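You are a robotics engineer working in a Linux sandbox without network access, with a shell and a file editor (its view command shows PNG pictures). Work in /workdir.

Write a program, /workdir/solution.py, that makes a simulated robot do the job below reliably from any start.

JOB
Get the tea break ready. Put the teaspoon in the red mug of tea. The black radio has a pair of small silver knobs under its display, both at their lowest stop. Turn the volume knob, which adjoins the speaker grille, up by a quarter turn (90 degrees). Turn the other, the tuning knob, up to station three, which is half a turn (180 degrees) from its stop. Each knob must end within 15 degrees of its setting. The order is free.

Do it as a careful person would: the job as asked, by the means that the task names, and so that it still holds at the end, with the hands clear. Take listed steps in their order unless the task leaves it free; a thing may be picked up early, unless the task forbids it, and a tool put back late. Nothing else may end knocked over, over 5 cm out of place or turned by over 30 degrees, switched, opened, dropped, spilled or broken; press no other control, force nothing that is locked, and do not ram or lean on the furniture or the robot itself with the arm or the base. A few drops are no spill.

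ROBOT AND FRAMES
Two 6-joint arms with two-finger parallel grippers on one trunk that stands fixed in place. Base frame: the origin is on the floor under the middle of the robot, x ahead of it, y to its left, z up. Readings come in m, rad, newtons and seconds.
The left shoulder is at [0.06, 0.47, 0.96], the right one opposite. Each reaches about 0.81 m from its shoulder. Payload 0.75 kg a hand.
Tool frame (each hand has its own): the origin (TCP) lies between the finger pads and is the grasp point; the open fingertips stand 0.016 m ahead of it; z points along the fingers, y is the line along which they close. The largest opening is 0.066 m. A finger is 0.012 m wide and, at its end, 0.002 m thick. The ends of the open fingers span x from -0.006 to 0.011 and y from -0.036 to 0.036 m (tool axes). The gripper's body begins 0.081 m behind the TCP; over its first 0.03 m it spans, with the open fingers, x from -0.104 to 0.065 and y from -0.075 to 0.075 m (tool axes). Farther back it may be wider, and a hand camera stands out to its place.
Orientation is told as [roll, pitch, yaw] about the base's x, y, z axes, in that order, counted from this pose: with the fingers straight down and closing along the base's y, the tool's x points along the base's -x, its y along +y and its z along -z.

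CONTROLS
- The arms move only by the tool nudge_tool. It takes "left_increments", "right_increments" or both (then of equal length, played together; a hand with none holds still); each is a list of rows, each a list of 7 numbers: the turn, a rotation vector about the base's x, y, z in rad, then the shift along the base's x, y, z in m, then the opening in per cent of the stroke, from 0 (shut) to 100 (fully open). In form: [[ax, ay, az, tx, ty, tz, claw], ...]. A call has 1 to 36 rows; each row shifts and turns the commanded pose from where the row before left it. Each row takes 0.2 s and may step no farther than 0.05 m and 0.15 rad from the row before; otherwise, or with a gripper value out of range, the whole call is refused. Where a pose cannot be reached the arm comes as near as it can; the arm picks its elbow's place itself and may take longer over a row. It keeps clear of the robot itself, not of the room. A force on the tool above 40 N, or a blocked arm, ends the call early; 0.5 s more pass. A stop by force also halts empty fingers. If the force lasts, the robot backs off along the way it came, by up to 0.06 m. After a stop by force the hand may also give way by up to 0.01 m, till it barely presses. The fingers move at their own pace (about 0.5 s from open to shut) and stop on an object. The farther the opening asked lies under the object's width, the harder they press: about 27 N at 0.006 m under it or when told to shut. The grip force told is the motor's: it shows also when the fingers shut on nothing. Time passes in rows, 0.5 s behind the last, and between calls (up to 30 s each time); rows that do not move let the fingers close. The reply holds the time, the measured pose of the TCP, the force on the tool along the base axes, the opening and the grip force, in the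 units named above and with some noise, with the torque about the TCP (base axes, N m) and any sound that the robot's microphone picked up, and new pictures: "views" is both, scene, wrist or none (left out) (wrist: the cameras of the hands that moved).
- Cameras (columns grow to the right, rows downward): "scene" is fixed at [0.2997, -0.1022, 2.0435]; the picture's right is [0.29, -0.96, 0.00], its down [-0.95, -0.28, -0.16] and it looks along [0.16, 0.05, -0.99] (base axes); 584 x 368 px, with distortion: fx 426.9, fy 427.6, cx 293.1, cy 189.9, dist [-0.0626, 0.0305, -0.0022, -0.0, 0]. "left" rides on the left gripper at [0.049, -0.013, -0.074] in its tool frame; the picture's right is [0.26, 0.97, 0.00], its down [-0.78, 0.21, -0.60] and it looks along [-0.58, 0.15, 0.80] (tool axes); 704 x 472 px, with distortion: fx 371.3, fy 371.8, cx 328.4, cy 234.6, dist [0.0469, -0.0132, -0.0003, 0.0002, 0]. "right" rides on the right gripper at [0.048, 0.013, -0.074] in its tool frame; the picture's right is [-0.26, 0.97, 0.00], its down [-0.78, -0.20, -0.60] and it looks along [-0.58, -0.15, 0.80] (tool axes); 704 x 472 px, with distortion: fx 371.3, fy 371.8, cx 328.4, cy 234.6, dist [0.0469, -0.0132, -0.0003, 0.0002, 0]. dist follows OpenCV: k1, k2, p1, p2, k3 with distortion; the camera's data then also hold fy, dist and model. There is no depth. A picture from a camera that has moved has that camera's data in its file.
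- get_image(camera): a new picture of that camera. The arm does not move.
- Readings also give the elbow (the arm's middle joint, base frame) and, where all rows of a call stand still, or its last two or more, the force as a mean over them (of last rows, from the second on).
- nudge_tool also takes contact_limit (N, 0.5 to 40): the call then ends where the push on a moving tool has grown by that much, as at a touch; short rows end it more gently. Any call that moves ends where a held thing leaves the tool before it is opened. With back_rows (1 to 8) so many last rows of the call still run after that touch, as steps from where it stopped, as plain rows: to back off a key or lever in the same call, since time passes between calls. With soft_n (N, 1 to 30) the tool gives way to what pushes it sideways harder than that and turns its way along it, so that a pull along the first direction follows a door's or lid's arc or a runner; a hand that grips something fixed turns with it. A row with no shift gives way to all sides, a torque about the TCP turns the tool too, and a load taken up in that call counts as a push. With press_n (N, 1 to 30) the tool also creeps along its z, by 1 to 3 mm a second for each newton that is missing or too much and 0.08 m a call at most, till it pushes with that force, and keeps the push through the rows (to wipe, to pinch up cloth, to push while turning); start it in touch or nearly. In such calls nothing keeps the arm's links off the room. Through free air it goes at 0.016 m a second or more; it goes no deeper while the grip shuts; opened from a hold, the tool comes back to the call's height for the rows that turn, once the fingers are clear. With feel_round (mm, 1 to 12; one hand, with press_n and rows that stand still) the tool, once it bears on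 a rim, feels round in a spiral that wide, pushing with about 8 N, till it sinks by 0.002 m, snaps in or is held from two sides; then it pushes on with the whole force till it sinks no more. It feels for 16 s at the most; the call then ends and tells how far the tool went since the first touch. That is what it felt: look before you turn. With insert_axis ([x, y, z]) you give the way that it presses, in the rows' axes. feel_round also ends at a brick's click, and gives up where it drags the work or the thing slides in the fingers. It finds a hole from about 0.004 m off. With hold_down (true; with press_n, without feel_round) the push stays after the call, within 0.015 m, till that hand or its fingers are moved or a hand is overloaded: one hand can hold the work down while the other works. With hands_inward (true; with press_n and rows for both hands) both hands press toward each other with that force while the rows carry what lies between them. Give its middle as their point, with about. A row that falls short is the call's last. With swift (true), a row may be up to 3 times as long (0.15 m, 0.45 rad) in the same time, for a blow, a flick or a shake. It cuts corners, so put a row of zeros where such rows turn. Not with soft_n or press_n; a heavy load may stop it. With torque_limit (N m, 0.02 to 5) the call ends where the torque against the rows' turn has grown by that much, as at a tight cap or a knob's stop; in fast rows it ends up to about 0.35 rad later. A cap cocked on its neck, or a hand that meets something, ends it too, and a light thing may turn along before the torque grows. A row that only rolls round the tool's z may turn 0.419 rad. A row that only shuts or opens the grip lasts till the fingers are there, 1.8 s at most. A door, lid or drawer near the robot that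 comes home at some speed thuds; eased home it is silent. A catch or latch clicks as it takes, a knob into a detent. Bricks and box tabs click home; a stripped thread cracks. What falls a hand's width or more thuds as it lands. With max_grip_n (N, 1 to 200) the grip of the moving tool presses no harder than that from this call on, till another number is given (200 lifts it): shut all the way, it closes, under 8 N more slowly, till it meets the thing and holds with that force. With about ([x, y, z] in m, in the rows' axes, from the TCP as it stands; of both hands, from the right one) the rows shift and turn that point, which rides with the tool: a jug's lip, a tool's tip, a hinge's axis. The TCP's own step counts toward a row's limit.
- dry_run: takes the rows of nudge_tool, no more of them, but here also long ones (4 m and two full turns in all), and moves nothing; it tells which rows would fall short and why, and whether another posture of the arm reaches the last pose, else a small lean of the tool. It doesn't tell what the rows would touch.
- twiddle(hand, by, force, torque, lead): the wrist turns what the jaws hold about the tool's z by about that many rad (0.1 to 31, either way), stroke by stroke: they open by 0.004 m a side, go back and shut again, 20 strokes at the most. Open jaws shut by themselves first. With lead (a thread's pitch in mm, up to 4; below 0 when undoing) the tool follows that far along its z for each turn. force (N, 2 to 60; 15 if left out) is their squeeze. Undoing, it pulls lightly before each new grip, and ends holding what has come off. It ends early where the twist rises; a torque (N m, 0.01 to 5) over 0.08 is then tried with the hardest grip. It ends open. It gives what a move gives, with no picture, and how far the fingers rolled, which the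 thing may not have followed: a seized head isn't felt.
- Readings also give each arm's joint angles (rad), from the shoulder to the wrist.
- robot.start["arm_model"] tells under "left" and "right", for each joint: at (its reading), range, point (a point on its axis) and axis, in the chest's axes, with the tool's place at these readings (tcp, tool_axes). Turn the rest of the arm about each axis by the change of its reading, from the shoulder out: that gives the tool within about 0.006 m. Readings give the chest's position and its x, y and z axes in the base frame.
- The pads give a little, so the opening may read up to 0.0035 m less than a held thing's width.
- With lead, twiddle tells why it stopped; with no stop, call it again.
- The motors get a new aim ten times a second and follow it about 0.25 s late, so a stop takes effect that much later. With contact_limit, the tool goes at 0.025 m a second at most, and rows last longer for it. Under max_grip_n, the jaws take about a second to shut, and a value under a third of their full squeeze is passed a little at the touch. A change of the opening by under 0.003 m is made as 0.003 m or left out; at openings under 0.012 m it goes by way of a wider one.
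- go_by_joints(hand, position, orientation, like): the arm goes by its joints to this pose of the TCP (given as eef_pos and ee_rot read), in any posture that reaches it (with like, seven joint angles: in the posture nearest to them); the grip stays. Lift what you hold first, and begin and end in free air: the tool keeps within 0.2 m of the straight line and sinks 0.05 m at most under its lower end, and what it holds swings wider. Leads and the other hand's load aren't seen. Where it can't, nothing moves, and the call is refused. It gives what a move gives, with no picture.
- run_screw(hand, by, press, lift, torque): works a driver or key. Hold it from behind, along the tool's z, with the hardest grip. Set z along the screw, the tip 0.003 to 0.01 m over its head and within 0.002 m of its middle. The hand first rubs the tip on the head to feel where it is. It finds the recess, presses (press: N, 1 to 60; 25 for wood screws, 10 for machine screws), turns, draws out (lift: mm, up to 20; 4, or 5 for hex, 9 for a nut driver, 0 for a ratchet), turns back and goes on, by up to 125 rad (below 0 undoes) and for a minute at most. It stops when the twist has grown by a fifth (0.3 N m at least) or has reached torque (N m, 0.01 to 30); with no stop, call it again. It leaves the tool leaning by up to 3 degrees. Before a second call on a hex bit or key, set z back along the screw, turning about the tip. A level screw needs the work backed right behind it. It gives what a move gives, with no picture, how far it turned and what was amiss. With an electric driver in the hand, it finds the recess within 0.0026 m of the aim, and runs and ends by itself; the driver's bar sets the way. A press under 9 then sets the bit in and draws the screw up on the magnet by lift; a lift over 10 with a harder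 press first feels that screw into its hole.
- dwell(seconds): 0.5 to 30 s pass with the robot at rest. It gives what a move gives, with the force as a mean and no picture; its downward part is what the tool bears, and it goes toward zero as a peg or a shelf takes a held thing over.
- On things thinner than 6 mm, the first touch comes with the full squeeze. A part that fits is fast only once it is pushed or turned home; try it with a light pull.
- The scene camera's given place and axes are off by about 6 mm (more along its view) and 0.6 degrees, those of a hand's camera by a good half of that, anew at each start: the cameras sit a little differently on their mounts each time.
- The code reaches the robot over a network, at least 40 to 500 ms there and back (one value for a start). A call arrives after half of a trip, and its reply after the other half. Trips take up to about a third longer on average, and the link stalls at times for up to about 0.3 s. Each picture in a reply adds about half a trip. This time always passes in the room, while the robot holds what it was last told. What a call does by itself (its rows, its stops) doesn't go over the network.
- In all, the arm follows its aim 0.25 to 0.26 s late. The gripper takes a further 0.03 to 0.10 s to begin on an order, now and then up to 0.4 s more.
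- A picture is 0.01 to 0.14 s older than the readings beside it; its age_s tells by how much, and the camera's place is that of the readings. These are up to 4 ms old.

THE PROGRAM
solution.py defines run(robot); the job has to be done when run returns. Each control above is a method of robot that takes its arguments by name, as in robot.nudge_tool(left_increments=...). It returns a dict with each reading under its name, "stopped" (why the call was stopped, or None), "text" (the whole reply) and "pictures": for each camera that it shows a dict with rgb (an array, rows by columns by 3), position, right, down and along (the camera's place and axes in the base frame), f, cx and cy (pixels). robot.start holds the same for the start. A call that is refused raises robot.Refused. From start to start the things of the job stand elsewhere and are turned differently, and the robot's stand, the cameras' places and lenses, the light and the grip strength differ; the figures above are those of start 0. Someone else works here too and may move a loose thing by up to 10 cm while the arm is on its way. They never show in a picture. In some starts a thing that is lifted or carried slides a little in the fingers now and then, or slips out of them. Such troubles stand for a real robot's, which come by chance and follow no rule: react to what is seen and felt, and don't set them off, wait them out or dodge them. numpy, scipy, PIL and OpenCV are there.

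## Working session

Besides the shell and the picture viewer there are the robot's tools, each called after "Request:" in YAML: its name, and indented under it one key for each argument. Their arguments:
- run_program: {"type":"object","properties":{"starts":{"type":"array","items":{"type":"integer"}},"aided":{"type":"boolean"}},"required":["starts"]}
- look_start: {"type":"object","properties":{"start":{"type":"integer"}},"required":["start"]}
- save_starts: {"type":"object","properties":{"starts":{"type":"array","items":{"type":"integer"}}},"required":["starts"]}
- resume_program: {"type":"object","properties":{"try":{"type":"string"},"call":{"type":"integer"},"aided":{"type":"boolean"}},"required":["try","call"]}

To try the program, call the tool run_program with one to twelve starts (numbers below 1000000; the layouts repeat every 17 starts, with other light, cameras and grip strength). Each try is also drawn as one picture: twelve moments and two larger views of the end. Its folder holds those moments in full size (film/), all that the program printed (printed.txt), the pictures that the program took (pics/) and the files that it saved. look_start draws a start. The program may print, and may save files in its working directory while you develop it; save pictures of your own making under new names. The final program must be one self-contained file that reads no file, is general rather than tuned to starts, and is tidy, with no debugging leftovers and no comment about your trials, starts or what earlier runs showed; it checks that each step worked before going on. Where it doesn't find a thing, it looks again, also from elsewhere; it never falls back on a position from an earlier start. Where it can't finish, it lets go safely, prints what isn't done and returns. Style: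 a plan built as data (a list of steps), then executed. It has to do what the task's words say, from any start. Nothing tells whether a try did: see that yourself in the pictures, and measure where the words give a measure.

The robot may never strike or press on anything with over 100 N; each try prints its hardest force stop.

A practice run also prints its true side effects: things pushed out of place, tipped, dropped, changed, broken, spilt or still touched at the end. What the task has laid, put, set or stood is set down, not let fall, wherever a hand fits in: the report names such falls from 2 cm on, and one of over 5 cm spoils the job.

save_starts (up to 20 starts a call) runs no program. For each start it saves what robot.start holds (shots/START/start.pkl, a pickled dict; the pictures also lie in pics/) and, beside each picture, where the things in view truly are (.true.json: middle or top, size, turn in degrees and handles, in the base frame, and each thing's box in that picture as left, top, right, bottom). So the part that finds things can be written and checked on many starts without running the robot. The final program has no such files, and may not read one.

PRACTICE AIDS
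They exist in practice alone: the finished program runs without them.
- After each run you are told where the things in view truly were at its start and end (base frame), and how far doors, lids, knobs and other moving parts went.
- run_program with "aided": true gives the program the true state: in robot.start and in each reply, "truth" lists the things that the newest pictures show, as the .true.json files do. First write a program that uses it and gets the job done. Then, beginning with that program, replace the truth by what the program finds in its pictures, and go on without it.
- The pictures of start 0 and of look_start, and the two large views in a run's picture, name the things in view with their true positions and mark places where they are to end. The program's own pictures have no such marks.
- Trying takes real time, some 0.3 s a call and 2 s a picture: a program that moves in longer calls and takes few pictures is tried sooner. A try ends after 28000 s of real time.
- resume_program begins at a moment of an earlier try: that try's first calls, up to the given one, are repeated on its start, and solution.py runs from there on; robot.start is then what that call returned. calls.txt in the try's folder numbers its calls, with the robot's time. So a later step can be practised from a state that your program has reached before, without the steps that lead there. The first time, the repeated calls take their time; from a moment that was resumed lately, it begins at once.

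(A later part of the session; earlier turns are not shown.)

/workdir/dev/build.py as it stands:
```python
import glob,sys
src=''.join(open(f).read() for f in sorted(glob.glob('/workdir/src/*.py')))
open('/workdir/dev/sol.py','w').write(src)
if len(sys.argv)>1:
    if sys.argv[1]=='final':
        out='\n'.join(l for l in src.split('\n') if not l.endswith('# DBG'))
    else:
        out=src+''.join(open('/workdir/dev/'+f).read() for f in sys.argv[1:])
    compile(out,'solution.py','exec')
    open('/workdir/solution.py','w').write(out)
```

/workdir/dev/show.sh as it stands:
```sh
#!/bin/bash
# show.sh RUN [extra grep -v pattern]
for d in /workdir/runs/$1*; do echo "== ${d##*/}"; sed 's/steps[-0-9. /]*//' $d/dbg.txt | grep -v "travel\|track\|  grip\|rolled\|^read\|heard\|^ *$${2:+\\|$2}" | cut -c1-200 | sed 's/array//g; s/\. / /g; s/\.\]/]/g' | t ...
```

Request:
run_program:
  starts: [200,201,202,203,204,205,206,207,208,209]
  aided: false

```text
start 200: the program ran to its end; ended at 210 s after 124 calls; force stops 0; side effects: none; picture: runs/028_start200/film.png
truly, at the start (base frame, m): teaspoon middle [0.383, 0.089, 0.917], turned 6.0 degrees; red mug middle [0.372, -0.05, 0.958], turned 152.0 degrees; site radio volume knob middle [0.721, -0.302, 0.966], turned to 0.0 degrees (shut 0.0, open 270.0); site radio tuning knob middle [0.721, -0.349, 0.966], turned to 0.0 degrees (shut 0.0, open 270.0); blue mug middle [0.388, 0.486, 0.958], turned -130.0 degrees; lid middle [0.46, -0.25, 0.998], turned -90.0 degrees; biscuit tin middle [0.46, -0.25, 0.952], turned -90.0 degrees; milk mug middle [0.54, 0.481, 0.965], turned -90.0 degrees; yellow mug middle [0.406, 0.202, 0.958], turned -70.0 degrees; kettle switch middle [0.584, 0.412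, 0.948], turned to 0.0 degrees (shut 0.0, open 14.0); kettle lid middle [0.681, 0.464, 1.125], turned to -0.0 degrees (shut 0.0, open 82.0); bread slice middle [0.36, -0.49, 0.917]; kettle middle [0.68, 0.436, 1.024], turned -90.0 degrees
truly, at the end (base frame, m): teaspoon middle [0.398, -0.081, 0.981], turned 124.0 degrees; red mug middle [0.372, -0.05, 0.958], turned 152.0 degrees; site radio volume knob middle [0.72, -0.303, 0.966], turned to 90.1 degrees (shut 0.0, open 270.0); site radio tuning knob middle [0.72, -0.35, 0.966], turned to 180.3 degrees (shut 0.0, open 270.0); blue mug middle [0.388, 0.486, 0.958], turned -130.0 degrees; bread slice middle [0.36, -0.49, 0.917]; toaster cancel button middle [0.535, -0.57, 0.948], slid to -0.0 (shut 0.0, open 0.002); milk mug middle [0.54, 0.481, 0.965], turned -90.0 degrees; toaster browning dial middle [0.531, -0.63, 0.948], turned to 100.0 degrees (shut 0.0, open 250.0); lid middle [0.46, -0.25, 0.998], turned -90.0 degrees; toaster lever middle [0.641, -0.6, 1.036], slid to -0.0 (shut 0.0, open 0.076); yellow mug middle [0.406, 0.202, 0.958], turned -70.0 degrees; kettle switch middle [0.584, 0.412, 0.948], turned to 0.0 degrees (shut 0.0, open 14.0); biscuit tin middle [0.46, -0.25, 0.952], turned -90.0 degrees; kettle lid middle [0.681, 0.464, 1.125], turned to -0.0 degrees (shut 0.0, open 82.0)
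truly, parts that move: site radio volume knob turns from 0 (shut) to 270 (open) degrees: 0 at the start, 0 to 90.5 on the way, 90.1 at the end; site radio tuning knob turns from 0 (shut) to 270 (open) degrees: 0 at the start, 0 to 180.3 on the way, 180.3 at the end; kettle switch turns from 0 (shut) to 14 (open) degrees: 0 at the start, 0 to 0 on the way, 0 at the end; kettle lid turns from 0 (shut) to 82 (open) degrees: -0 at the start, -0 to -0 on the way, -0 at the end; toaster lever slides from 0 (shut) to 76 (open) mm: -0 at the start, -0 to -0 on the way, -0 at the end; toaster browning dial turns from 0 (shut) to 250 (open) degrees: 100 at the start, 100 to 100 on the way, 100 at the end; fan heater heat dial turns from 0 (shut) to 120 (open) degrees: 0 at the start, 0 to 0 on the way, 0 at the end; toaster cancel button slides from 0 (shut) to 2 (open) mm: -0 at the start, -0 to -0 on the way, -0 at the end
The tea break is ready.

calls 125

start 201: the program ran to its end; ended at 295 s after 195 calls; force stops 0; side effects: none; picture: runs/028_start201/film.png
truly, at the start (base frame, m): teaspoon middle [0.535, 0.131, 0.917], turned 93.0 degrees; red mug middle [0.379, 0.052, 0.958], turned 154.0 degrees; site radio volume knob middle [0.771, -0.202, 0.966], turned to 0.0 degrees (shut 0.0, open 270.0); site radio tuning knob middle [0.771, -0.249, 0.966], turned to 0.0 degrees (shut 0.0, open 270.0); lid middle [0.51, -0.15, 0.998], turned -90.0 degrees; blue mug middle [0.438, 0.586, 0.958], turned -130.0 degrees; yellow mug middle [0.456, 0.302, 0.958], turned -70.0 degrees; biscuit tin middle [0.51, -0.15, 0.952], turned -90.0 degrees; bread slice middle [0.41, -0.39, 0.917]; milk mug middle [0.59, 0.581, 0.965], turned -90.0 degrees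; kettle switch middle [0.634, 0.512, 0.948], turned to 0.0 degrees (shut 0.0, open 14.0)
truly, at the end (base frame, m): teaspoon middle [0.42, 0.04, 0.982], turned 172.0 degrees; red mug middle [0.379, 0.052, 0.958], turned 154.0 degrees; site radio volume knob middle [0.77, -0.203, 0.966], turned to 89.9 degrees (shut 0.0, open 270.0); site radio tuning knob middle [0.77, -0.249, 0.966], turned to 179.7 degrees (shut 0.0, open 270.0); blue mug middle [0.438, 0.586, 0.958], turned -130.0 degrees; bread slice middle [0.41, -0.39, 0.917]; yellow mug middle [0.456, 0.302, 0.958], turned -70.0 degrees; toaster browning dial middle [0.581, -0.53, 0.948], turned to 100.0 degrees (shut 0.0, open 250.0); milk mug middle [0.59, 0.581, 0.965], turned -90.0 degrees; toaster cancel button middle [0.585, -0.47, 0.948], slid to -0.0 (shut 0.0, open 0.002); kettle switch middle [0.634, 0.512, 0.948], turned to 0.0 degrees (shut 0.0, open 14.0); microwave door middle [0.308, -0.934, 0.992], turned to 0.0 degrees (shut 0.0, open 100.0)
truly, parts that move: site radio volume knob turns from 0 (shut) to 270 (open) degrees: 0 at the start, 0 to 93.4 on the way, 89.9 at the end; site radio tuning knob turns from 0 (shut) to 270 (open) degrees: 0 at the start, 0 to 183.4 on the way, 179.7 at the end; kettle switch turns from 0 (shut) to 14 (open) degrees: 0 at the start, 0 to 0 on the way, 0 at the end; toaster lever slides from 0 (shut) to 76 (open) mm: -0 at the start, -0 to -0 on the way, -0 at the end; toaster browning dial turns from 0 (shut) to 250 (open) degrees: 100 at the start, 100 to 100 on the way, 100 at the end; fan heater heat dial turns from 0 (shut) to 120 (open) degrees: 0 at the start, 0 to 0 on the way, 0 at the end; microwave door turns from 0 (shut) to 100 (open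) degrees: 0 at the start, 0 to 0 on the way, 0 at the end; toaster cancel button slides from 0 (shut) to 2 (open) mm: -0 at the start, -0 to -0 on the way, -0 at the end
put the teaspoon in the red mug: the left arm was stopped on its way
The tea break is ready.

calls 196

start 202: the program ran to its end; ended at 216 s after 138 calls; force stops 0; side effects: none; picture: runs/028_start202/film.png
truly, at the start (base frame, m): teaspoon middle [0.43, 0.18, 0.917], turned 0.0 degrees; red mug middle [0.469, 0.075, 0.958], turned 61.0 degrees; site radio volume knob middle [0.771, -0.202, 0.966], turned to 0.0 degrees (shut 0.0, open 270.0); site radio tuning knob middle [0.771, -0.249, 0.966], turned to 0.0 degrees (shut 0.0, open 270.0); blue mug middle [0.438, 0.586, 0.958], turned -130.0 degrees; lid middle [0.51, -0.15, 0.998], turned -90.0 degrees; yellow mug middle [0.456, 0.303, 0.958], turned -70.0 degrees; biscuit tin middle [0.51, -0.15, 0.952], turned -90.0 degrees; milk mug middle [0.59, 0.581, 0.965], turned -90.0 degrees; bread slice middle [0.41, -0.39, 0.917]; kettle switch middle [0.633, 0.513, 0.948], turned to 0.0 degrees (shut 0.0, open 14.0); kettle lid middle [0.731, 0.565, 1.125], turned to -0.0 degrees (shut 0.0, open 82.0)
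truly, at the end (base frame, m): teaspoon middle [0.48, 0.044, 0.981], turned 134.0 degrees; red mug middle [0.469, 0.075, 0.958], turned 61.0 degrees; site radio volume knob middle [0.771, -0.204, 0.966], turned to 90.0 degrees (shut 0.0, open 270.0); site radio tuning knob middle [0.772, -0.25, 0.966], turned to 180.1 degrees (shut 0.0, open 270.0); blue mug middle [0.438, 0.586, 0.958], turned -130.0 degrees; bread slice middle [0.41, -0.39, 0.917]; yellow mug middle [0.456, 0.303, 0.958], turned -70.0 degrees; toaster browning dial middle [0.582, -0.53, 0.948], turned to 100.0 degrees (shut 0.0, open 250.0); milk mug middle [0.59, 0.581, 0.965], turned -90.0 degrees; toaster cancel button middle [0.585, -0.47, 0.948], slid to -0.0 (shut 0.0, open 0.002); microwave door middle [0.308, -0.934, 0.992], turned to 0.0 degrees (shut 0.0, open 100.0); kettle switch middle [0.633, 0.513, 0.948], turned to 0.0 degrees (shut 0.0, open 14.0)
truly, parts that move: site radio volume knob turns from 0 (shut) to 270 (open) degrees: 0 at the start, 0 to 94.6 on the way, 90 at the end; site radio tuning knob turns from 0 (shut) to 270 (open) degrees: 0 at the start, 0 to 189.7 on the way, 180.1 at the end; kettle switch turns from 0 (shut) to 14 (open) degrees: 0 at the start, 0 to 0 on the way, 0 at the end; kettle lid turns from 0 (shut) to 82 (open) degrees: -0 at the start, -0 to -0 on the way, -0 at the end; toaster lever slides from 0 (shut) to 76 (open) mm: -0 at the start, -0 to -0 on the way, -0 at the end; toaster browning dial turns from 0 (shut) to 250 (open) degrees: 100 at the start, 100 to 100 on the way, 100 at the end; toaster cancel button slides from 0 (shut) to 2 (open) mm: -0 at the start, -0 to -0 on the way, -0 at the end; fan heater heat dial turns from 0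 (shut) to 120 (open) degrees: 0 at the start, 0 to 0 on the way, 0 at the end
The tea break is ready.

calls 139

start 203: the program ran to its end; ended at 250 s after 150 calls; force stops 0; side effects: none; picture: runs/028_start203/film.png
truly, at the start (base frame, m): teaspoon middle [0.296, 0.007, 0.917], turned -103.0 degrees; red mug middle [0.462, -0.046, 0.958], turned 7.0 degrees; site radio volume knob middle [0.721, -0.302, 0.966], turned to 0.0 degrees (shut 0.0, open 270.0); site radio tuning knob middle [0.721, -0.349, 0.966], turned to 0.0 degrees (shut 0.0, open 270.0); blue mug middle [0.388, 0.486, 0.958], turned -130.0 degrees; lid middle [0.46, -0.25, 0.998], turned -90.0 degrees; biscuit tin middle [0.46, -0.25, 0.952], turned -90.0 degrees; milk mug middle [0.54, 0.481, 0.965], turned -90.0 degrees; bread slice middle [0.36, -0.49, 0.917]; yellow mug middle [0.406, 0.202, 0.958], turned -70.0 degrees; kettle switch middle [0.584, 0.412, 0.948], turned to 0.0 degrees (shut 0.0, open 14.0); kettle lid middle [0.681, 0.464, 1.125], turned to -0.0 degrees (shut 0.0, open 82.0); kettle middle [0.68, 0.436, 1.024], turned -90.0 degrees
truly, at the end (base frame, m): teaspoon middle [0.468, -0.058, 0.982], turned 165.0 degrees; red mug middle [0.462, -0.046, 0.958], turned 7.0 degrees; site radio volume knob middle [0.72, -0.302, 0.966], turned to 90.0 degrees (shut 0.0, open 270.0); site radio tuning knob middle [0.72, -0.349, 0.966], turned to 179.6 degrees (shut 0.0, open 270.0); blue mug middle [0.388, 0.486, 0.958], turned -130.0 degrees; bread slice middle [0.36, -0.49, 0.917]; milk mug middle [0.54, 0.481, 0.965], turned -90.0 degrees; toaster cancel button middle [0.535, -0.57, 0.948], slid to -0.0 (shut 0.0, open 0.002);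 toaster browning dial middle [0.531, -0.63, 0.948], turned to 100.0 degrees (shut 0.0, open 250.0); lid middle [0.46, -0.25, 0.998], turned -90.0 degrees; yellow mug middle [0.406, 0.202, 0.958], turned -70.0 degrees; kettle switch middle [0.584, 0.412, 0.948], turned to 0.0 degrees (shut 0.0, open 14.0); toaster lever middle [0.641, -0.6, 1.036], slid to -0.0 (shut 0.0, open 0.076); biscuit tin middle [0.46, -0.25, 0.952], turned -90.0 degrees; kettle lid middle [0.681, 0.464, 1.125], turned to -0.0 degrees (shut 0.0, open 82.0)
truly, parts that move: site radio volume knob turns from 0 (shut) to 270 (open) degrees: 0 at the start, 0 to 90.1 on the way, 90 at the end; site radio tuning knob turns from 0 (shut) to 270 (open) degrees: 0 at the start, 0 to 183.7 on the way, 179.6 at the end; kettle switch turns from 0 (shut) to 14 (open) degrees: 0 at the start, 0 to 0 on the way, 0 at the end; kettle lid turns from 0 (shut) to 82 (open) degrees: -0 at the start, -0 to -0 on the way, -0 at the end; toaster lever slides from 0 (shut) to 76 (open) mm: -0 at the start, -0 to -0 on the way, -0 at the end; toaster browning dial turns from 0 (shut) to 250 (open) degrees: 100 at the start, 100 to 100 on the way, 100 at the end; fan heater heat dial turns from 0 (shut) to 120 (open) degrees: 0 at the start, 0 to 0 on the way, 0 at the end; toaster cancel button slides from 0 (shut) to 2 (open) mm: -0 at the start, -0 to -0 on the way, -0 at the end
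put the teaspoon in the red mug: the spoon doesn't show under the hand
The tea break is ready.

calls 151

start 204: the program ran to its end; ended at 323 s after 212 calls; force stops 0; side effects: none; picture: runs/028_start204/film.png
truly, at the start (base frame, m): teaspoon middle [0.545, 0.14, 0.917], turned 120.0 degrees; red mug middle [0.368, 0.077, 0.958], turned 111.0 degrees; site radio volume knob middle [0.771, -0.202, 0.966], turned to 0.0 degrees (shut 0.0, open 270.0); site radio tuning knob middle [0.771, -0.249, 0.966], turned to 0.0 degrees (shut 0.0, open 270.0); bread slice middle [0.41, -0.39, 0.917]; blue mug middle [0.438, 0.586, 0.958], turned -130.0 degrees; yellow mug middle [0.456, 0.303, 0.958], turned -70.0 degrees; toaster cancel button middle [0.585, -0.47, 0.948], slid to -0.0 (shut 0.0, open 0.002); toaster browning dial middle [0.582, -0.53, 0.948], turned to 100.0 degrees (shut 0.0, open 250.0); milk mug middle [0.59, 0.581, 0.965], turned -90.0 degrees; kettle switch middle [0.633, 0.513, 0.948], turned to 0.0 degrees (shut 0.0, open 14.0); toaster lever middle [0.691, -0.5, 1.036], slid to -0.0 (shut 0.0, open 0.076); lid middle [0.51, -0.15, 0.998], turned -90.0 degrees; blue dish cloth middle [0.61, 0.27, 0.913], its own corners [[0.55, 0.331, 0.911], [0.549, 0.326, 0.913], [0.552, 0.326, 0.914], [0.556, 0.33, 0.916]], 26% lying open; biscuit tin middle [0.51, -0.15, 0.952], turned -90.0 degrees; kettle lid middle [0.731, 0.565, 1.125], turned to -0.0 degrees (shut 0.0, open 82.0)
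truly, at the end (base frame, m): teaspoon middle [0.392, 0.043, 0.981], turned 128.0 degrees; red mug middle [0.368, 0.077, 0.958], turned 111.0 degrees; site radio volume knob middle [0.771, -0.203, 0.966], turned to 90.1 degrees (shut 0.0, open 270.0); site radio tuning knob middle [0.772, -0.249, 0.966], turned to 179.5 degrees (shut 0.0, open 270.0); blue mug middle [0.438, 0.586, 0.958], turned -130.0 degrees; bread slice middle [0.41, -0.39, 0.917]; yellow mug middle [0.456, 0.303, 0.958], turned -70.0 degrees; toaster browning dial middle [0.582, -0.53, 0.948], turned to 100.0 degrees (shut 0.0, open 250.0); toaster cancel button middle [0.585, -0.47, 0.948], slid to -0.0 (shut 0.0, open 0.002); milk mug middle [0.59, 0.581, 0.965], turned -90.0 degrees; kettle switch middle [0.633, 0.513, 0.948], turned to 0.0 degrees (shut 0.0, open 14.0); microwave door middle [0.308, -0.934, 0.992], turned to 0.0 degrees (shut 0.0, open 100.0)
truly, parts that move: site radio volume knob turns from 0 (shut) to 270 (open) degrees: 0 at the start, 0 to 90.5 on the way, 90.1 at the end; site radio tuning knob turns from 0 (shut) to 270 (open) degrees: 0 at the start, 0 to 185.9 on the way, 179.5 at the end; toaster cancel button slides from 0 (shut) to 2 (open) mm: -0 at the start, -0 to -0 on the way, -0 at the end; toaster browning dial turns from 0 (shut) to 250 (open) degrees: 100 at the start, 100 to 100 on the way, 100 at the end; kettle switch turns from 0 (shut) to 14 (open) degrees: 0 at the start, 0 to 0 on the way, 0 at the end; toaster lever slides from 0 (shut) to 76 (open) mm: -0 at the start, -0 to -0 on the way, -0 at the end; kettle lid turns from 0 (shut) to 82 (open) degrees: -0 at the start, -0 to -0 on the way, -0 at the end; fan heater heat dial turns from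 0 (shut) to 120 (open) degrees: 0 at the start, 0 to 0 on the way, 0 at the end
put the teaspoon in the red mug: the left arm was stopped on its way
The tea break is ready.

calls 213

start 205: the program ran to its end; ended at 240 s after 142 calls; force stops 0; side effects: none; picture: runs/028_start205/film.png
truly, at the start (base frame, m): teaspoon middle [0.478, 0.215, 0.917], turned 164.0 degrees; red mug middle [0.465, 0.101, 0.958], turned -153.0 degrees; site radio volume knob middle [0.721, -0.152, 0.966], turned to 0.0 degrees (shut 0.0, open 270.0); site radio tuning knob middle [0.721, -0.199, 0.966], turned to 0.0 degrees (shut 0.0, open 270.0); yellow mug middle [0.406, 0.353, 0.958], turned -70.0 degrees; bread slice middle [0.36, -0.34, 0.917]; blue mug middle [0.388, 0.636, 0.958], turned -130.0 degrees; toaster browning dial middle [0.532, -0.48, 0.948], turned to 100.0 degrees (shut 0.0, open 250.0); toaster cancel button middle [0.535, -0.42, 0.948], slid to -0.0 (shut 0.0, open 0.002); milk mug middle [0.54, 0.631, 0.965], turned -90.0 degrees; toaster lever middle [0.641, -0.45, 1.036], slid to -0.0 (shut 0.0, open 0.076); kettle switch middle [0.583, 0.563, 0.948], turned to 0.0 degrees (shut 0.0, open 14.0); blue dish cloth middle [0.56, 0.32, 0.913], its own corners [[0.5, 0.381, 0.911], [0.499, 0.376, 0.913], [0.502, 0.376, 0.914], [0.506, 0.38, 0.916]], 26% lying open; toaster middle [0.672, -0.45, 1.005], turned -90.0 degrees; kettle lid middle [0.681, 0.615, 1.125], turned to -0.0 degrees (shut 0.0, open 82.0); kettle middle [0.68, 0.587, 1.024], turned -90.0 degrees
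truly, at the end (base frame, m): teaspoon middle [0.504, 0.11, 0.981], turned 162.0 degrees; red mug middle [0.465, 0.101, 0.958], turned -152.0 degrees; site radio volume knob middle [0.72, -0.153, 0.966], turned to 90.1 degrees (shut 0.0, open 270.0); site radio tuning knob middle [0.72, -0.199, 0.966], turned to 179.5 degrees (shut 0.0, open 270.0); blue mug middle [0.388, 0.636, 0.958], turned -130.0 degrees; yellow mug middle [0.406, 0.353, 0.958], turned -70.0 degrees; bread slice middle [0.36, -0.34, 0.917]; toaster browning dial middle [0.532, -0.48, 0.948], turned to 100.0 degrees (shut 0.0, open 250.0); milk mug middle [0.54, 0.631, 0.965], turned -90.0 degrees; toaster cancel button middle [0.535, -0.42, 0.948], slid to -0.0 (shut 0.0, open 0.002); microwave door middle [0.258, -0.884, 0.992], turned to 0.0 degrees (shut 0.0, open 100.0); kettle switch middle [0.583, 0.563, 0.948], turned to 0.0 degrees (shut 0.0, open 14.0); toaster lever middle [0.641, -0.45, 1.036], slid to -0.0 (shut 0.0, open 0.076); kettle lid middle [0.681, 0.615, 1.125], turned to -0.0 degrees (shut 0.0, open 82.0)
truly, parts that move: site radio volume knob turns from 0 (shut) to 270 (open) degrees: 0 at the start, 0 to 90.5 on the way, 90.1 at the end; site radio tuning knob turns from 0 (shut) to 270 (open) degrees: 0 at the start, 0 to 186.3 on the way, 179.5 at the end; toaster browning dial turns from 0 (shut) to 250 (open) degrees: 100 at the start, 100 to 100 on the way, 100 at the end; toaster cancel button slides from 0 (shut) to 2 (open) mm: -0 at the start, -0 to -0 on the way, -0 at the end; toaster lever slides from 0 (shut) to 76 (open) mm: -0 at the start, -0 to -0 on the way, -0 at the end; kettle switch turns from 0 (shut) to 14 (open) degrees: 0 at the start, 0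 to 0 on the way, 0 at the end; kettle lid turns from 0 (shut) to 82 (open) degrees: -0 at the start, -0 to -0 on the way, -0 at the end; fan heater heat dial turns from 0 (shut) to 120 (open) degrees: 0 at the start, 0 to 0 on the way, 0 at the end
The tea break is ready.

calls 143

start 206: the program ran to its end; ended at 284 s after 138 calls; force stops 0; side effects: none; picture: runs/028_start206/film.png
truly, at the start (base frame, m): teaspoon middle [0.542, 0.12, 0.917], turned 38.0 degrees; red mug middle [0.376, 0.07, 0.958], turned -35.0 degrees; site radio volume knob middle [0.771, -0.202, 0.966], turned to 0.0 degrees (shut 0.0, open 270.0); site radio tuning knob middle [0.771, -0.249, 0.966], turned to 0.0 degrees (shut 0.0, open 270.0); lid middle [0.51, -0.15, 0.998], turned -90.0 degrees; blue mug middle [0.438, 0.586, 0.958], turned -130.0 degrees; yellow mug middle [0.456, 0.303, 0.958], turned -70.0 degrees; biscuit tin middle [0.51, -0.15, 0.952], turned -90.0 degrees; bread slice middle [0.41, -0.39, 0.917]; milk mug middle [0.59, 0.581, 0.965], turned -90.0 degrees; kettle switch middle [0.633, 0.513, 0.948], turned to 0.0 degrees (shut 0.0, open 14.0); kettle lid middle [0.731, 0.565, 1.125], turned to -0.0 degrees (shut 0.0, open 82.0)
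truly, at the end (base frame, m): teaspoon middle [0.371, 0.072, 0.976], turned 160.0 degrees; red mug middle [0.376, 0.07, 0.958], turned -35.0 degrees; site radio volume knob middle [0.77, -0.202, 0.966], turned to 90.0 degrees (shut 0.0, open 270.0); site radio tuning knob middle [0.77, -0.249, 0.966], turned to 179.5 degrees (shut 0.0, open 270.0); blue mug middle [0.438, 0.586, 0.958], turned -130.0 degrees; bread slice middle [0.41, -0.39, 0.917]; yellow mug middle [0.456, 0.303, 0.958], turned -70.0 degrees; toaster browning dial middle [0.582, -0.53, 0.948], turned to 100.0 degrees (shut 0.0, open 250.0); milk mug middle [0.59, 0.581, 0.965], turned -90.0 degrees; toaster cancel button middle [0.585, -0.47, 0.948], slid to -0.0 (shut 0.0, open 0.002); microwave door middle [0.308, -0.934, 0.992], turned to 0.0 degrees (shut 0.0, open 100.0); kettle switch middle [0.633, 0.513, 0.948], turned to 0.0 degrees (shut 0.0, open 14.0)
truly, parts that move: site radio volume knob turns from 0 (shut) to 270 (open) degrees: 0 at the start, 0 to 90.5 on the way, 90 at the end; site radio tuning knob turns from 0 (shut) to 270 (open) degrees: 0 at the start, 0 to 185.9 on the way, 179.5 at the end; kettle switch turns from 0 (shut) to 14 (open) degrees: 0 at the start, 0 to 0 on the way, 0 at the end; kettle lid turns from 0 (shut) to 82 (open) degrees: -0 at the start, -0 to -0 on the way, -0 at the end; toaster cancel button slides from 0 (shut) to 2 (open) mm: -0 at the start, -0 to -0 on the way, -0 at the end; toaster lever slides from 0 (shut) to 76 (open) mm: -0 at the start, -0 to -0 on the way, -0 at the end; toaster browning dial turns from 0 (shut) to 250 (open) degrees: 100 at the start, 100 to 100 on the way, 100 at the end; fan heater heat dial turns from 0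 (shut) to 120 (open) degrees: 0 at the start, 0 to 0 on the way, 0 at the end
The tea break is ready.

calls 139

start 207: the program ran to its end; ended at 270 s after 132 calls; force stops 0; side effects: none; picture: runs/028_start207/film.png
truly, at the start (base frame, m): teaspoon middle [0.392, 0.224, 0.917], turned 0.0 degrees; red mug middle [0.403, 0.12, 0.958], turned -38.0 degrees; site radio volume knob middle [0.721, -0.152, 0.966], turned to 0.0 degrees (shut 0.0, open 270.0); site radio tuning knob middle [0.721, -0.199, 0.966], turned to 0.0 degrees (shut 0.0, open 270.0); bread slice middle [0.36, -0.34, 0.917]; toaster browning dial middle [0.532, -0.48, 0.948], turned to 100.0 degrees (shut 0.0, open 250.0); toaster cancel button middle [0.535, -0.42, 0.948], slid to -0.0 (shut 0.0, open 0.002); yellow mug middle [0.406, 0.353, 0.958], turned -70.0 degrees; toaster lever middle [0.641, -0.45, 1.036], slid to -0.0 (shut 0.0, open 0.076); lid middle [0.46, -0.1, 0.998], turned -90.0 degrees; biscuit tin middle [0.46, -0.1, 0.952], turned -90.0 degrees; toaster middle [0.672, -0.45, 1.005], turned -90.0 degrees; blue dish cloth middle [0.56, 0.32, 0.913], its own corners [[0.5, 0.381, 0.911], [0.499, 0.376, 0.913], [0.502, 0.376, 0.914], [0.506, 0.38, 0.916]], 26% lying open; microwave door middle [0.258, -0.884, 0.992], turned to 0.0 degrees (shut 0.0, open 100.0)
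truly, at the end (base frame, m): teaspoon middle [0.407, 0.115, 0.981], turned 138.0 degrees; red mug middle [0.403, 0.12, 0.958], turned -38.0 degrees; site radio volume knob middle [0.719, -0.154, 0.966], turned to 90.1 degrees (shut 0.0, open 270.0); site radio tuning knob middle [0.719, -0.201, 0.966], turned to 180.7 degrees (shut 0.0, open 270.0); blue mug middle [0.388, 0.636, 0.958], turned -130.0 degrees; yellow mug middle [0.406, 0.353, 0.958], turned -70.0 degrees; bread slice middle [0.36, -0.34, 0.917]; toaster browning dial middle [0.532, -0.48, 0.948], turned to 100.0 degrees (shut 0.0, open 250.0); milk mug middle [0.54, 0.631, 0.965], turned -90.0 degrees; toaster cancel button middle [0.535, -0.42, 0.948], slid to -0.0 (shut 0.0, open 0.002); microwave door middle [0.258, -0.884, 0.992], turned to 0.0 degrees (shut 0.0, open 100.0); kettle switch middle [0.583, 0.563, 0.948], turned to 0.0 degrees (shut 0.0, open 14.0); toaster lever middle [0.641, -0.45, 1.036], slid to -0.0 (shut 0.0, open 0.076)
truly, parts that move: site radio volume knob turns from 0 (shut) to 270 (open) degrees: 0 at the start, 0 to 90.7 on the way, 90.1 at the end; site radio tuning knob turns from 0 (shut) to 270 (open) degrees: 0 at the start, 0 to 180.8 on the way, 180.7 at the end; toaster browning dial turns from 0 (shut) to 250 (open) degrees: 100 at the start, 100 to 100 on the way, 100 at the end; toaster cancel button slides from 0 (shut) to 2 (open) mm: -0 at the start, -0 to -0 on the way, -0 at the end; toaster lever slides from 0 (shut) to 76 (open) mm: -0 at the start, -0 to -0 on the way, -0 at the end; microwave door turns from 0 (shut) to 100 (open) degrees: 0 at the start, 0 to 0 on the way, 0 at the end; fan heater heat dial turns from 0 (shut) to 120 (open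) degrees: 0 at the start, 0 to 0 on the way, 0 at the end; kettle switch turns from 0 (shut) to 14 (open) degrees: 0 at the start, 0 to 0 on the way, 0 at the end
The tea break is ready.

calls 133

start 208: the program ran to its end; ended at 266 s after 163 calls; force stops 0; side effects: none; picture: runs/028_start208/film.png
truly, at the start (base frame, m): teaspoon middle [0.441, 0.108, 0.917], turned 173.0 degrees; red mug middle [0.516, -0.004, 0.958], turned 131.0 degrees; site radio volume knob middle [0.771, -0.252, 0.966], turned to 0.0 degrees (shut 0.0, open 270.0); site radio tuning knob middle [0.771, -0.299, 0.966], turned to 0.0 degrees (shut 0.0, open 270.0); blue mug middle [0.438, 0.536, 0.958], turned -130.0 degrees; lid middle [0.51, -0.2, 0.998], turned -90.0 degrees; biscuit tin middle [0.51, -0.2, 0.952], turned -90.0 degrees; yellow mug middle [0.456, 0.252, 0.958], turned -70.0 degrees; milk mug middle [0.59, 0.531, 0.965], turned -90.0 degrees; bread slice middle [0.41, -0.44, 0.917]; kettle switch middle [0.634, 0.462, 0.948], turned to 0.0 degrees (shut 0.0, open 14.0); kettle lid middle [0.731, 0.514, 1.125], turned to -0.0 degrees (shut 0.0, open 82.0)
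truly, at the end (base frame, m): teaspoon middle [0.531, -0.043, 0.982], turned 82.0 degrees; red mug middle [0.516, -0.004, 0.958], turned 131.0 degrees; site radio volume knob middle [0.77, -0.253, 0.966], turned to 90.0 degrees (shut 0.0, open 270.0); site radio tuning knob middle [0.771, -0.3, 0.966], turned to 179.5 degrees (shut 0.0, open 270.0); blue mug middle [0.438, 0.536, 0.958], turned -130.0 degrees; bread slice middle [0.41, -0.44, 0.917]; toaster browning dial middle [0.581, -0.58, 0.948], turned to 100.0 degrees (shut 0.0, open 250.0); toaster cancel button middle [0.585, -0.52, 0.948], slid to -0.0 (shut 0.0, open 0.002); milk mug middle [0.59, 0.531, 0.965], turned -90.0 degrees; yellow mug middle [0.456, 0.252, 0.958], turned -70.0 degrees
truly, parts that move: site radio volume knob turns from 0 (shut) to 270 (open) degrees: 0 at the start, 0 to 91.2 on the way, 90 at the end; site radio tuning knob turns from 0 (shut) to 270 (open) degrees: 0 at the start, 0 to 187 on the way, 179.5 at the end; kettle switch turns from 0 (shut) to 14 (open) degrees: 0 at the start, 0 to 0 on the way, 0 at the end; kettle lid turns from 0 (shut) to 82 (open) degrees: -0 at the start, -0 to -0 on the way, -0 at the end; toaster lever slides from 0 (shut) to 76 (open) mm: -0 at the start, -0 to -0 on the way, -0 at the end; toaster browning dial turns from 0 (shut) to 250 (open) degrees: 100 at the start, 100 to 100 on the way, 100 at the end; fan heater heat dial turns from 0 (shut) to 120 (open) degrees: 0 at the start, 0 to 0 on the way, 0 at the end; toaster cancel button slides from 0 (shut) to 2 (open) mm: -0 at the start, -0 to -0 on the way, -0 at the end
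The tea break is ready.

calls 164

start 209: the program ran to its end; ended at 397 s after 211 calls; force stops 0; side effects: none; picture: runs/028_start209/film.png
truly, at the start (base frame, m): teaspoon middle [0.336, 0.096, 0.917], turned 142.0 degrees; red mug middle [0.52, 0.107, 0.958], turned 32.0 degrees; site radio volume knob middle [0.721, -0.152, 0.966], turned to 0.0 degrees (shut 0.0, open 270.0); site radio tuning knob middle [0.721, -0.199, 0.966], turned to 0.0 degrees (shut 0.0, open 270.0); yellow mug middle [0.406, 0.352, 0.958], turned -70.0 degrees; lid middle [0.46, -0.1, 0.998], turned -90.0 degrees; blue mug middle [0.388, 0.636, 0.958], turned -130.0 degrees; biscuit tin middle [0.46, -0.1, 0.952], turned -90.0 degrees; bread slice middle [0.36, -0.34, 0.917]; milk mug middle [0.54, 0.631, 0.965], turned -90.0 degrees; kettle switch middle [0.584, 0.562, 0.948], turned to 0.0 degrees (shut 0.0, open 14.0); blue dish cloth middle [0.56, 0.32, 0.913], its own corners [[0.5, 0.381, 0.911], [0.499, 0.376, 0.913], [0.502, 0.375, 0.914], [0.506, 0.38, 0.916]], 26% lying open; kettle lid middle [0.681, 0.614, 1.125], turned to -0.0 degrees (shut 0.0, open 82.0); kettle middle [0.68, 0.586, 1.024], turned -90.0 degrees
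truly, at the end (base frame, m): teaspoon middle [0.514, 0.113, 0.976], turned -117.0 degrees; red mug middle [0.52, 0.107, 0.958], turned 32.0 degrees; site radio volume knob middle [0.72, -0.153, 0.966], turned to 89.9 degrees (shut 0.0, open 270.0); site radio tuning knob middle [0.72, -0.2, 0.966], turned to 180.4 degrees (shut 0.0, open 270.0); blue mug middle [0.388, 0.636, 0.958], turned -130.0 degrees; yellow mug middle [0.406, 0.352, 0.958], turned -70.0 degrees; bread slice middle [0.36, -0.34, 0.917]; toaster browning dial middle [0.531, -0.48, 0.948], turned to 100.0 degrees (shut 0.0, open 250.0); milk mug middle [0.54, 0.631, 0.965], turned -90.0 degrees; toaster cancel button middle [0.535, -0.42, 0.948], slid to -0.0 (shut 0.0, open 0.002); kettle switch middle [0.584, 0.562, 0.948], turned to 0.0 degrees (shut 0.0, open 14.0); microwave door middle [0.258, -0.884, 0.992], turned to 0.0 degrees (shut 0.0, open 100.0); toaster lever middle [0.641, -0.45, 1.036], slid to -0.0 (shut 0.0, open 0.076); kettle lid middle [0.681, 0.614, 1.125], turned to -0.0 degrees (shut 0.0, open 82.0); blue dish cloth middle [0.56, 0.32, 0.913], its own corners [[0.5, 0.381, 0.911], [0.499, 0.376, 0.913], [0.502, 0.375, 0.914], [0.506, 0.38, 0.916]], 26% lying open
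truly, parts that move: site radio volume knob turns from 0 (shut) to 270 (open) degrees: 0 at the start, 0 to 95.1 on the way, 89.9 at the end; site radio tuning knob turns from 0 (shut) to 270 (open) degrees: 0 at the start, 0 to 180.4 on the way, 180.4 at the end; kettle switch turns from 0 (shut) to 14 (open) degrees: 0 at the start, 0 to 0 on the way, 0 at the end; kettle lid turns from 0 (shut) to 82 (open) degrees: -0 at the start, -0 to -0 on the way, -0 at the end; toaster lever slides from 0 (shut) to 76 (open) mm: -0 at the start, -0 to -0 on the way, -0 at the end; toaster browning dial turns from 0 (shut) to 250 (open) degrees: 100 at the start, 100 to 100 on the way, 100 at the end; toaster cancel button slides from 0 (shut) to 2 (open) mm: -0 at the start, -0 to -0 on the way, -0 at the end; fan heater heat dial turns from 0 (shut) to 120 (open) degrees: 0 at the start, 0 to 0 on the way, 0 at the end
put the teaspoon in the red mug: the spoon doesn't show under the hand
put the teaspoon in the red mug: the left arm was stopped on its way
The tea break is ready.

calls 212
```

```bash
cd /workdir; dev/show.sh 028 "watch\|  mug\|hold\|seen \[\|near \[" | sed 's/ [0-9]* [0-9]* front [0-9.]*//; s/; the commanded pose is now the measured one \[\]//; s/The tea break is ready.//' | cut -c1-400; grep -h "hanging" runs/028*/dbg.txt | awk '{print $2}' | tr '\n' ' '; grep -c "track . None" runs/028*/dbg.txt | cut -d: -f2 | tr '\n' ' '
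```

```text
== 028_start200
survey 0.86 (([0.388, 0.088, 0.91 ]), 6) [0.392 -0.06 1.005]|plan left [0.41, 1.38, 4.92] direct -0.028 [-5 -30 180] | near [3 -1 -1] [0.84 0.61] 100| near [1 -0 1] [0.85 0.56] 102| touch True [0.2 -0.5 1.1]| hanging 0.70 -3 -3 0 tip [-2 0 31]| in [0 0 -0] [2 -1.8 5.6] 0.24| in mug 0.78||
== 028_start201
survey 0.68 (([0.548, 0.14 , 0.91 ]), 90) [0.408 0.052 1.005]|plan left [inf, 2.32, inf, inf] relay -0.008 [-8 16 -0] | near [-2 -0 -1] [0.77 0.89] 101| near [-1 0 1] [0.69 0.87] 103| touch False [-0.1 0.1 -7.9]| [call 119] stopped in row 6 (left hand): the held thing left the tool
  ! the left arm was stopped on its way
survey 0.71 (([0.55 , 0.124, 0.91 ]), 90) [0.408 0.05 1.005]|plan left [inf, 2.7, inf, inf] relay -0.008 [-8 16 -0] | near [-1 -1 2] [0.73 0.87] 132| near [-1 0 1] [0.77 0.87] 134| touch True [-0.6 -0.8 -6.7]| 
survey 0.87 (([0.464, 0.166, 0.91 ]), -24) [0.408 0.05 1.005]|plan left [0.7, inf, inf] direct -0.028 [5 -30 180] | near [2 -9 -2] [0.89 0.69] 171| near [1 -2 2] [0.87 0.59] 173| touch True [0.1 -0.5 1.7]| hanging 0.74 -9 0 -6 tip [1 1 31]| in [-1 0 1] [1 -2.6 6.2] 0.12| in mug 0.89||
== 028_start202
survey 0.94 (([0.426, 0.178, 0.91 ]), 0) [0.456 0.056 1.005]|plan left [0.31, inf, inf] direct -0.028 [-0 -30 180] | near [-0 2 -0] [0.86 0.64] 113| near [0 0 1] [0.79 0.61] 115| touch True [0.1 -0.9 2.1]| hanging 0.74 -6 -6 0 tip [-5 2 24]| hanging 0.83 0 3 0 tip [-0 0 38]| in [0 -0 2] [0.9 -2.2 6.9] 0.2| in mug 0.52||
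== 028_start203
survey 0.76 (([0.302, 0.016, 0.91 ]), -102) [0.45 -0.04 1.005]|plan left [0.56, 2.79, 1.93] direct -0.028 [-0 -20 180] | near None [0 0.51] 102
  ! the spoon doesn't show under the hand
survey 0.78 (([0.356, -0.06 , 0.91 ]), -96) [0.45 -0.04 1.005]|plan left [1.87, 2.83, 2.74, 3.2] direct -0.028 [10 -35 0] | near [-1 1 -0] [0.68 0.83] 121| near [-1 -1 1] [0.72 0.89] 123| touch True [0.1 -0.4 -0.9]| hanging 0.87 6 -12 -6 tip [-4 3 25]| in [1 0 3] [1.7 -0.7 6.9] 0.65| in mug 0.81||
== 028_start204
survey 0.73 (([0.556, 0.136, 0.91 ]), 120) [0.386 0.052 1.005]|plan left [inf, 3.62, inf, inf] relay -0.008 [-16 8 0] | near [-0 -0 -1] [0.92 0.86] 109| near [0 0 -0] [0.96 0.86] 111| touch True [-0.3 -0.3 3.1]| [call 121] stopped in row 5 (left hand): the held thing left the tool
  ! the left arm was stopped on its way
survey 0.60 (([0.568, 0.096, 0.91 ]), 102) [0.386 0.052 1.005]|plan left [inf, 4.7, inf, inf] relay -0.008 [-16 16 -0] | near [2 0 -0] [0.92 0.92] 134| near [1 -0 -1] [0.88 0.89] 136| touch True [0.7 -0.7 6.1]| 
survey 0.82 (([0.44 , 0.156, 0.91 ]), -12) [0.386 0.052 1.005]|plan left [1.6, 4.21, inf, inf] direct -0.028 [-15 -25 180] | near [-4 3 -0] [0.9 0.6] 185| near [1 1 2] [0.89 0.55] 187| touch True [-0.4 -0.5 1.5]| hanging 0.74 -3 -6 0 tip [-3 0 25]| in [1 1 -1] [-0.7 -2.8 5.8] 0.33| in mug 0.79||
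== 028_start205
survey 0.86 (([0.474, 0.224, 0.91 ]), 162) [0.48 0.118 1.005]|plan left [1.54, 1.97, inf, inf] direct -0.028 [20 -10 180] | near [-1 -6 -1] [0.82 0.55] 112| near [-0 -0 -1] [0.82 0.52] 114| touch True [0.7 -0.6 2.6]| hanging 0.81 -6 -3 6 tip [-15 7 35]| hanging 0.83 0 6 0 tip [-0 0 38]| in [1 -0 1] [3.1 -0.9 6 ] 1.4| in mug 0.95||
== 028_start206
survey 0.90 (([0.528, 0.112, 0.91 ]), 36) [0.344 0.074 1.005]|plan left [1.66, 2.14, inf, inf] direct -0.028 [-10 -10 -0] | near [3 -3 4] [0.77 0.96] 108| near [-0 -0 0] [0.75 0.96] 110| touch True [0.9 0.2 1.7]| hanging 0.72 15 -6 -3 tip [9 -8 39]| in [2 -1 -2] [0.7 -3.1 3.3] 1.37| in mug 0.86||
== 028_start207
survey 0.84 (([0.398, 0.218, 0.91 ]), 0) [0.39 0.128 1.005]|plan left [0.94, inf, inf] direct -0.028 [-10 -30 0] | near [-3 1 1] [0.88 0.86] 104| near [-1 0 0] [0.8 0.92] 106| touch True [-0.3 -0.4 1.3]| hanging 0.74 3 -3 -3 tip [-1 -0 28]| in [-1 -1 -3] [0.5 -1 6.4] 0.3| in mug 0.49||
== 028_start208
survey 0.89 (([0.446, 0.112, 0.91 ]), 174) [0.534 -0.016 1.005]|plan left [3.68, 2.35, inf, 5.12] relay -0.008 [-0 16 0] | near [-0 -2 1] [0.98 0.83] 99| near [-0 0 1] [1 0.83] 101| touch True [-0.6 -0.4 -1.8]| 
survey 0.86 (([0.43, 0.12, 0.91]), 30) [0.536 -0.014 1.005]|plan left [0.85, 1.35, 3.98] direct -0.028 [-0 -30 180] | near [2 4 -2] [0.92 0.55] 140| near [-0 -1 -0] [0.89 0.52] 142| touch True [0.8 -0.1 3.7]| hanging 0.52 -9 -6 -3 tip [1 3 28]| in [-0 1 1] [3.8 -1.4 5.2] 0.77| in mug 0.66||
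== 028_start209
survey 0.71 (([0.328, 0.098, 0.91 ]), 138) [0.494 0.098 1.005]|plan left [2.65, 1.21, inf, 4.54] relay -0.008 [-0 16 0] | near None [0.06 0.92] 94
  ! the spoon doesn't show under the hand
survey 0.77 (([0.364, 0.146, 0.91 ]), 144) [0.494 0.098 1.005]|plan left [2.36, 1.28, inf, inf] relay -0.008 [-0 16 0] | near [2 -3 -3] [0.68 0.87] 106| near [2 1 -2] [0.76 0.89] 108| touch True [0.1 0.6 4.9]| 
survey 0.83 (([0.368, 0.194, 0.91 ]), 72) [0.494 0.098 1.005]|plan left [0.48, inf, 7.32] direct -0.028 [-0 -25 180] | near [-0 6 -1] [0.79 0.57] 147| near [0 1 -0] [0.85 0.55] 149| touch True [-0.7 0 -0.7]| [call 158] stopped in row 9 (left hand): the held thing left the tool
  ! the left arm was stopped on its way| in mug 0.04
survey 0.80 (([0.394, 0.114, 0.91 ]), 72) [0.494 0.098 1.005]|plan left [2.17, 3.08, 5.53, 7.84] direct -0.028 [-15 -5 180] | near [-3 4 -1] [0.81 0.52] 182| near [-1 0 -1] [0.85 0.52] 184| touch True [-0.9 0.6 2.4]| hanging 0.81 -12 -15 0 tip [-9 3 22]| hanging 0.81 -3 3 -3 tip [1 -3 35]| in [-0 1 1] [0.5 -1.3 5.5] 0.88| in mug 0.91||
0.70 0.74 0.74 0.83 0.87 0.74 0.81 0.83 0.72 0.74 0.52 0.81 0.81 0 0 0 0 1 0 0 0 0 0 
```

```bash
cd /workdir/dev && python3 build.py final && cd .. && wc solution.py && grep -n "DBG\|print(" solution.py; grep -n "open(\|pickle\|json\|imwrite\|imread\|np.save\|np.load" solution.py; awk 'length>120' solution.py | wc -l; python3 -m pyflakes solution.py 2>&1 | head
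```

```text
 1717 10605 88011 solution.py
1691:        print(f"{name}: {trouble}")
1717:    print("Not done: " + "; ".join(undone) if undone else "The tea break is ready.")
526:    def open(self):
715:            hand.open()
1459:            hand.open()
18
python3.13: No module named pyflakes
```

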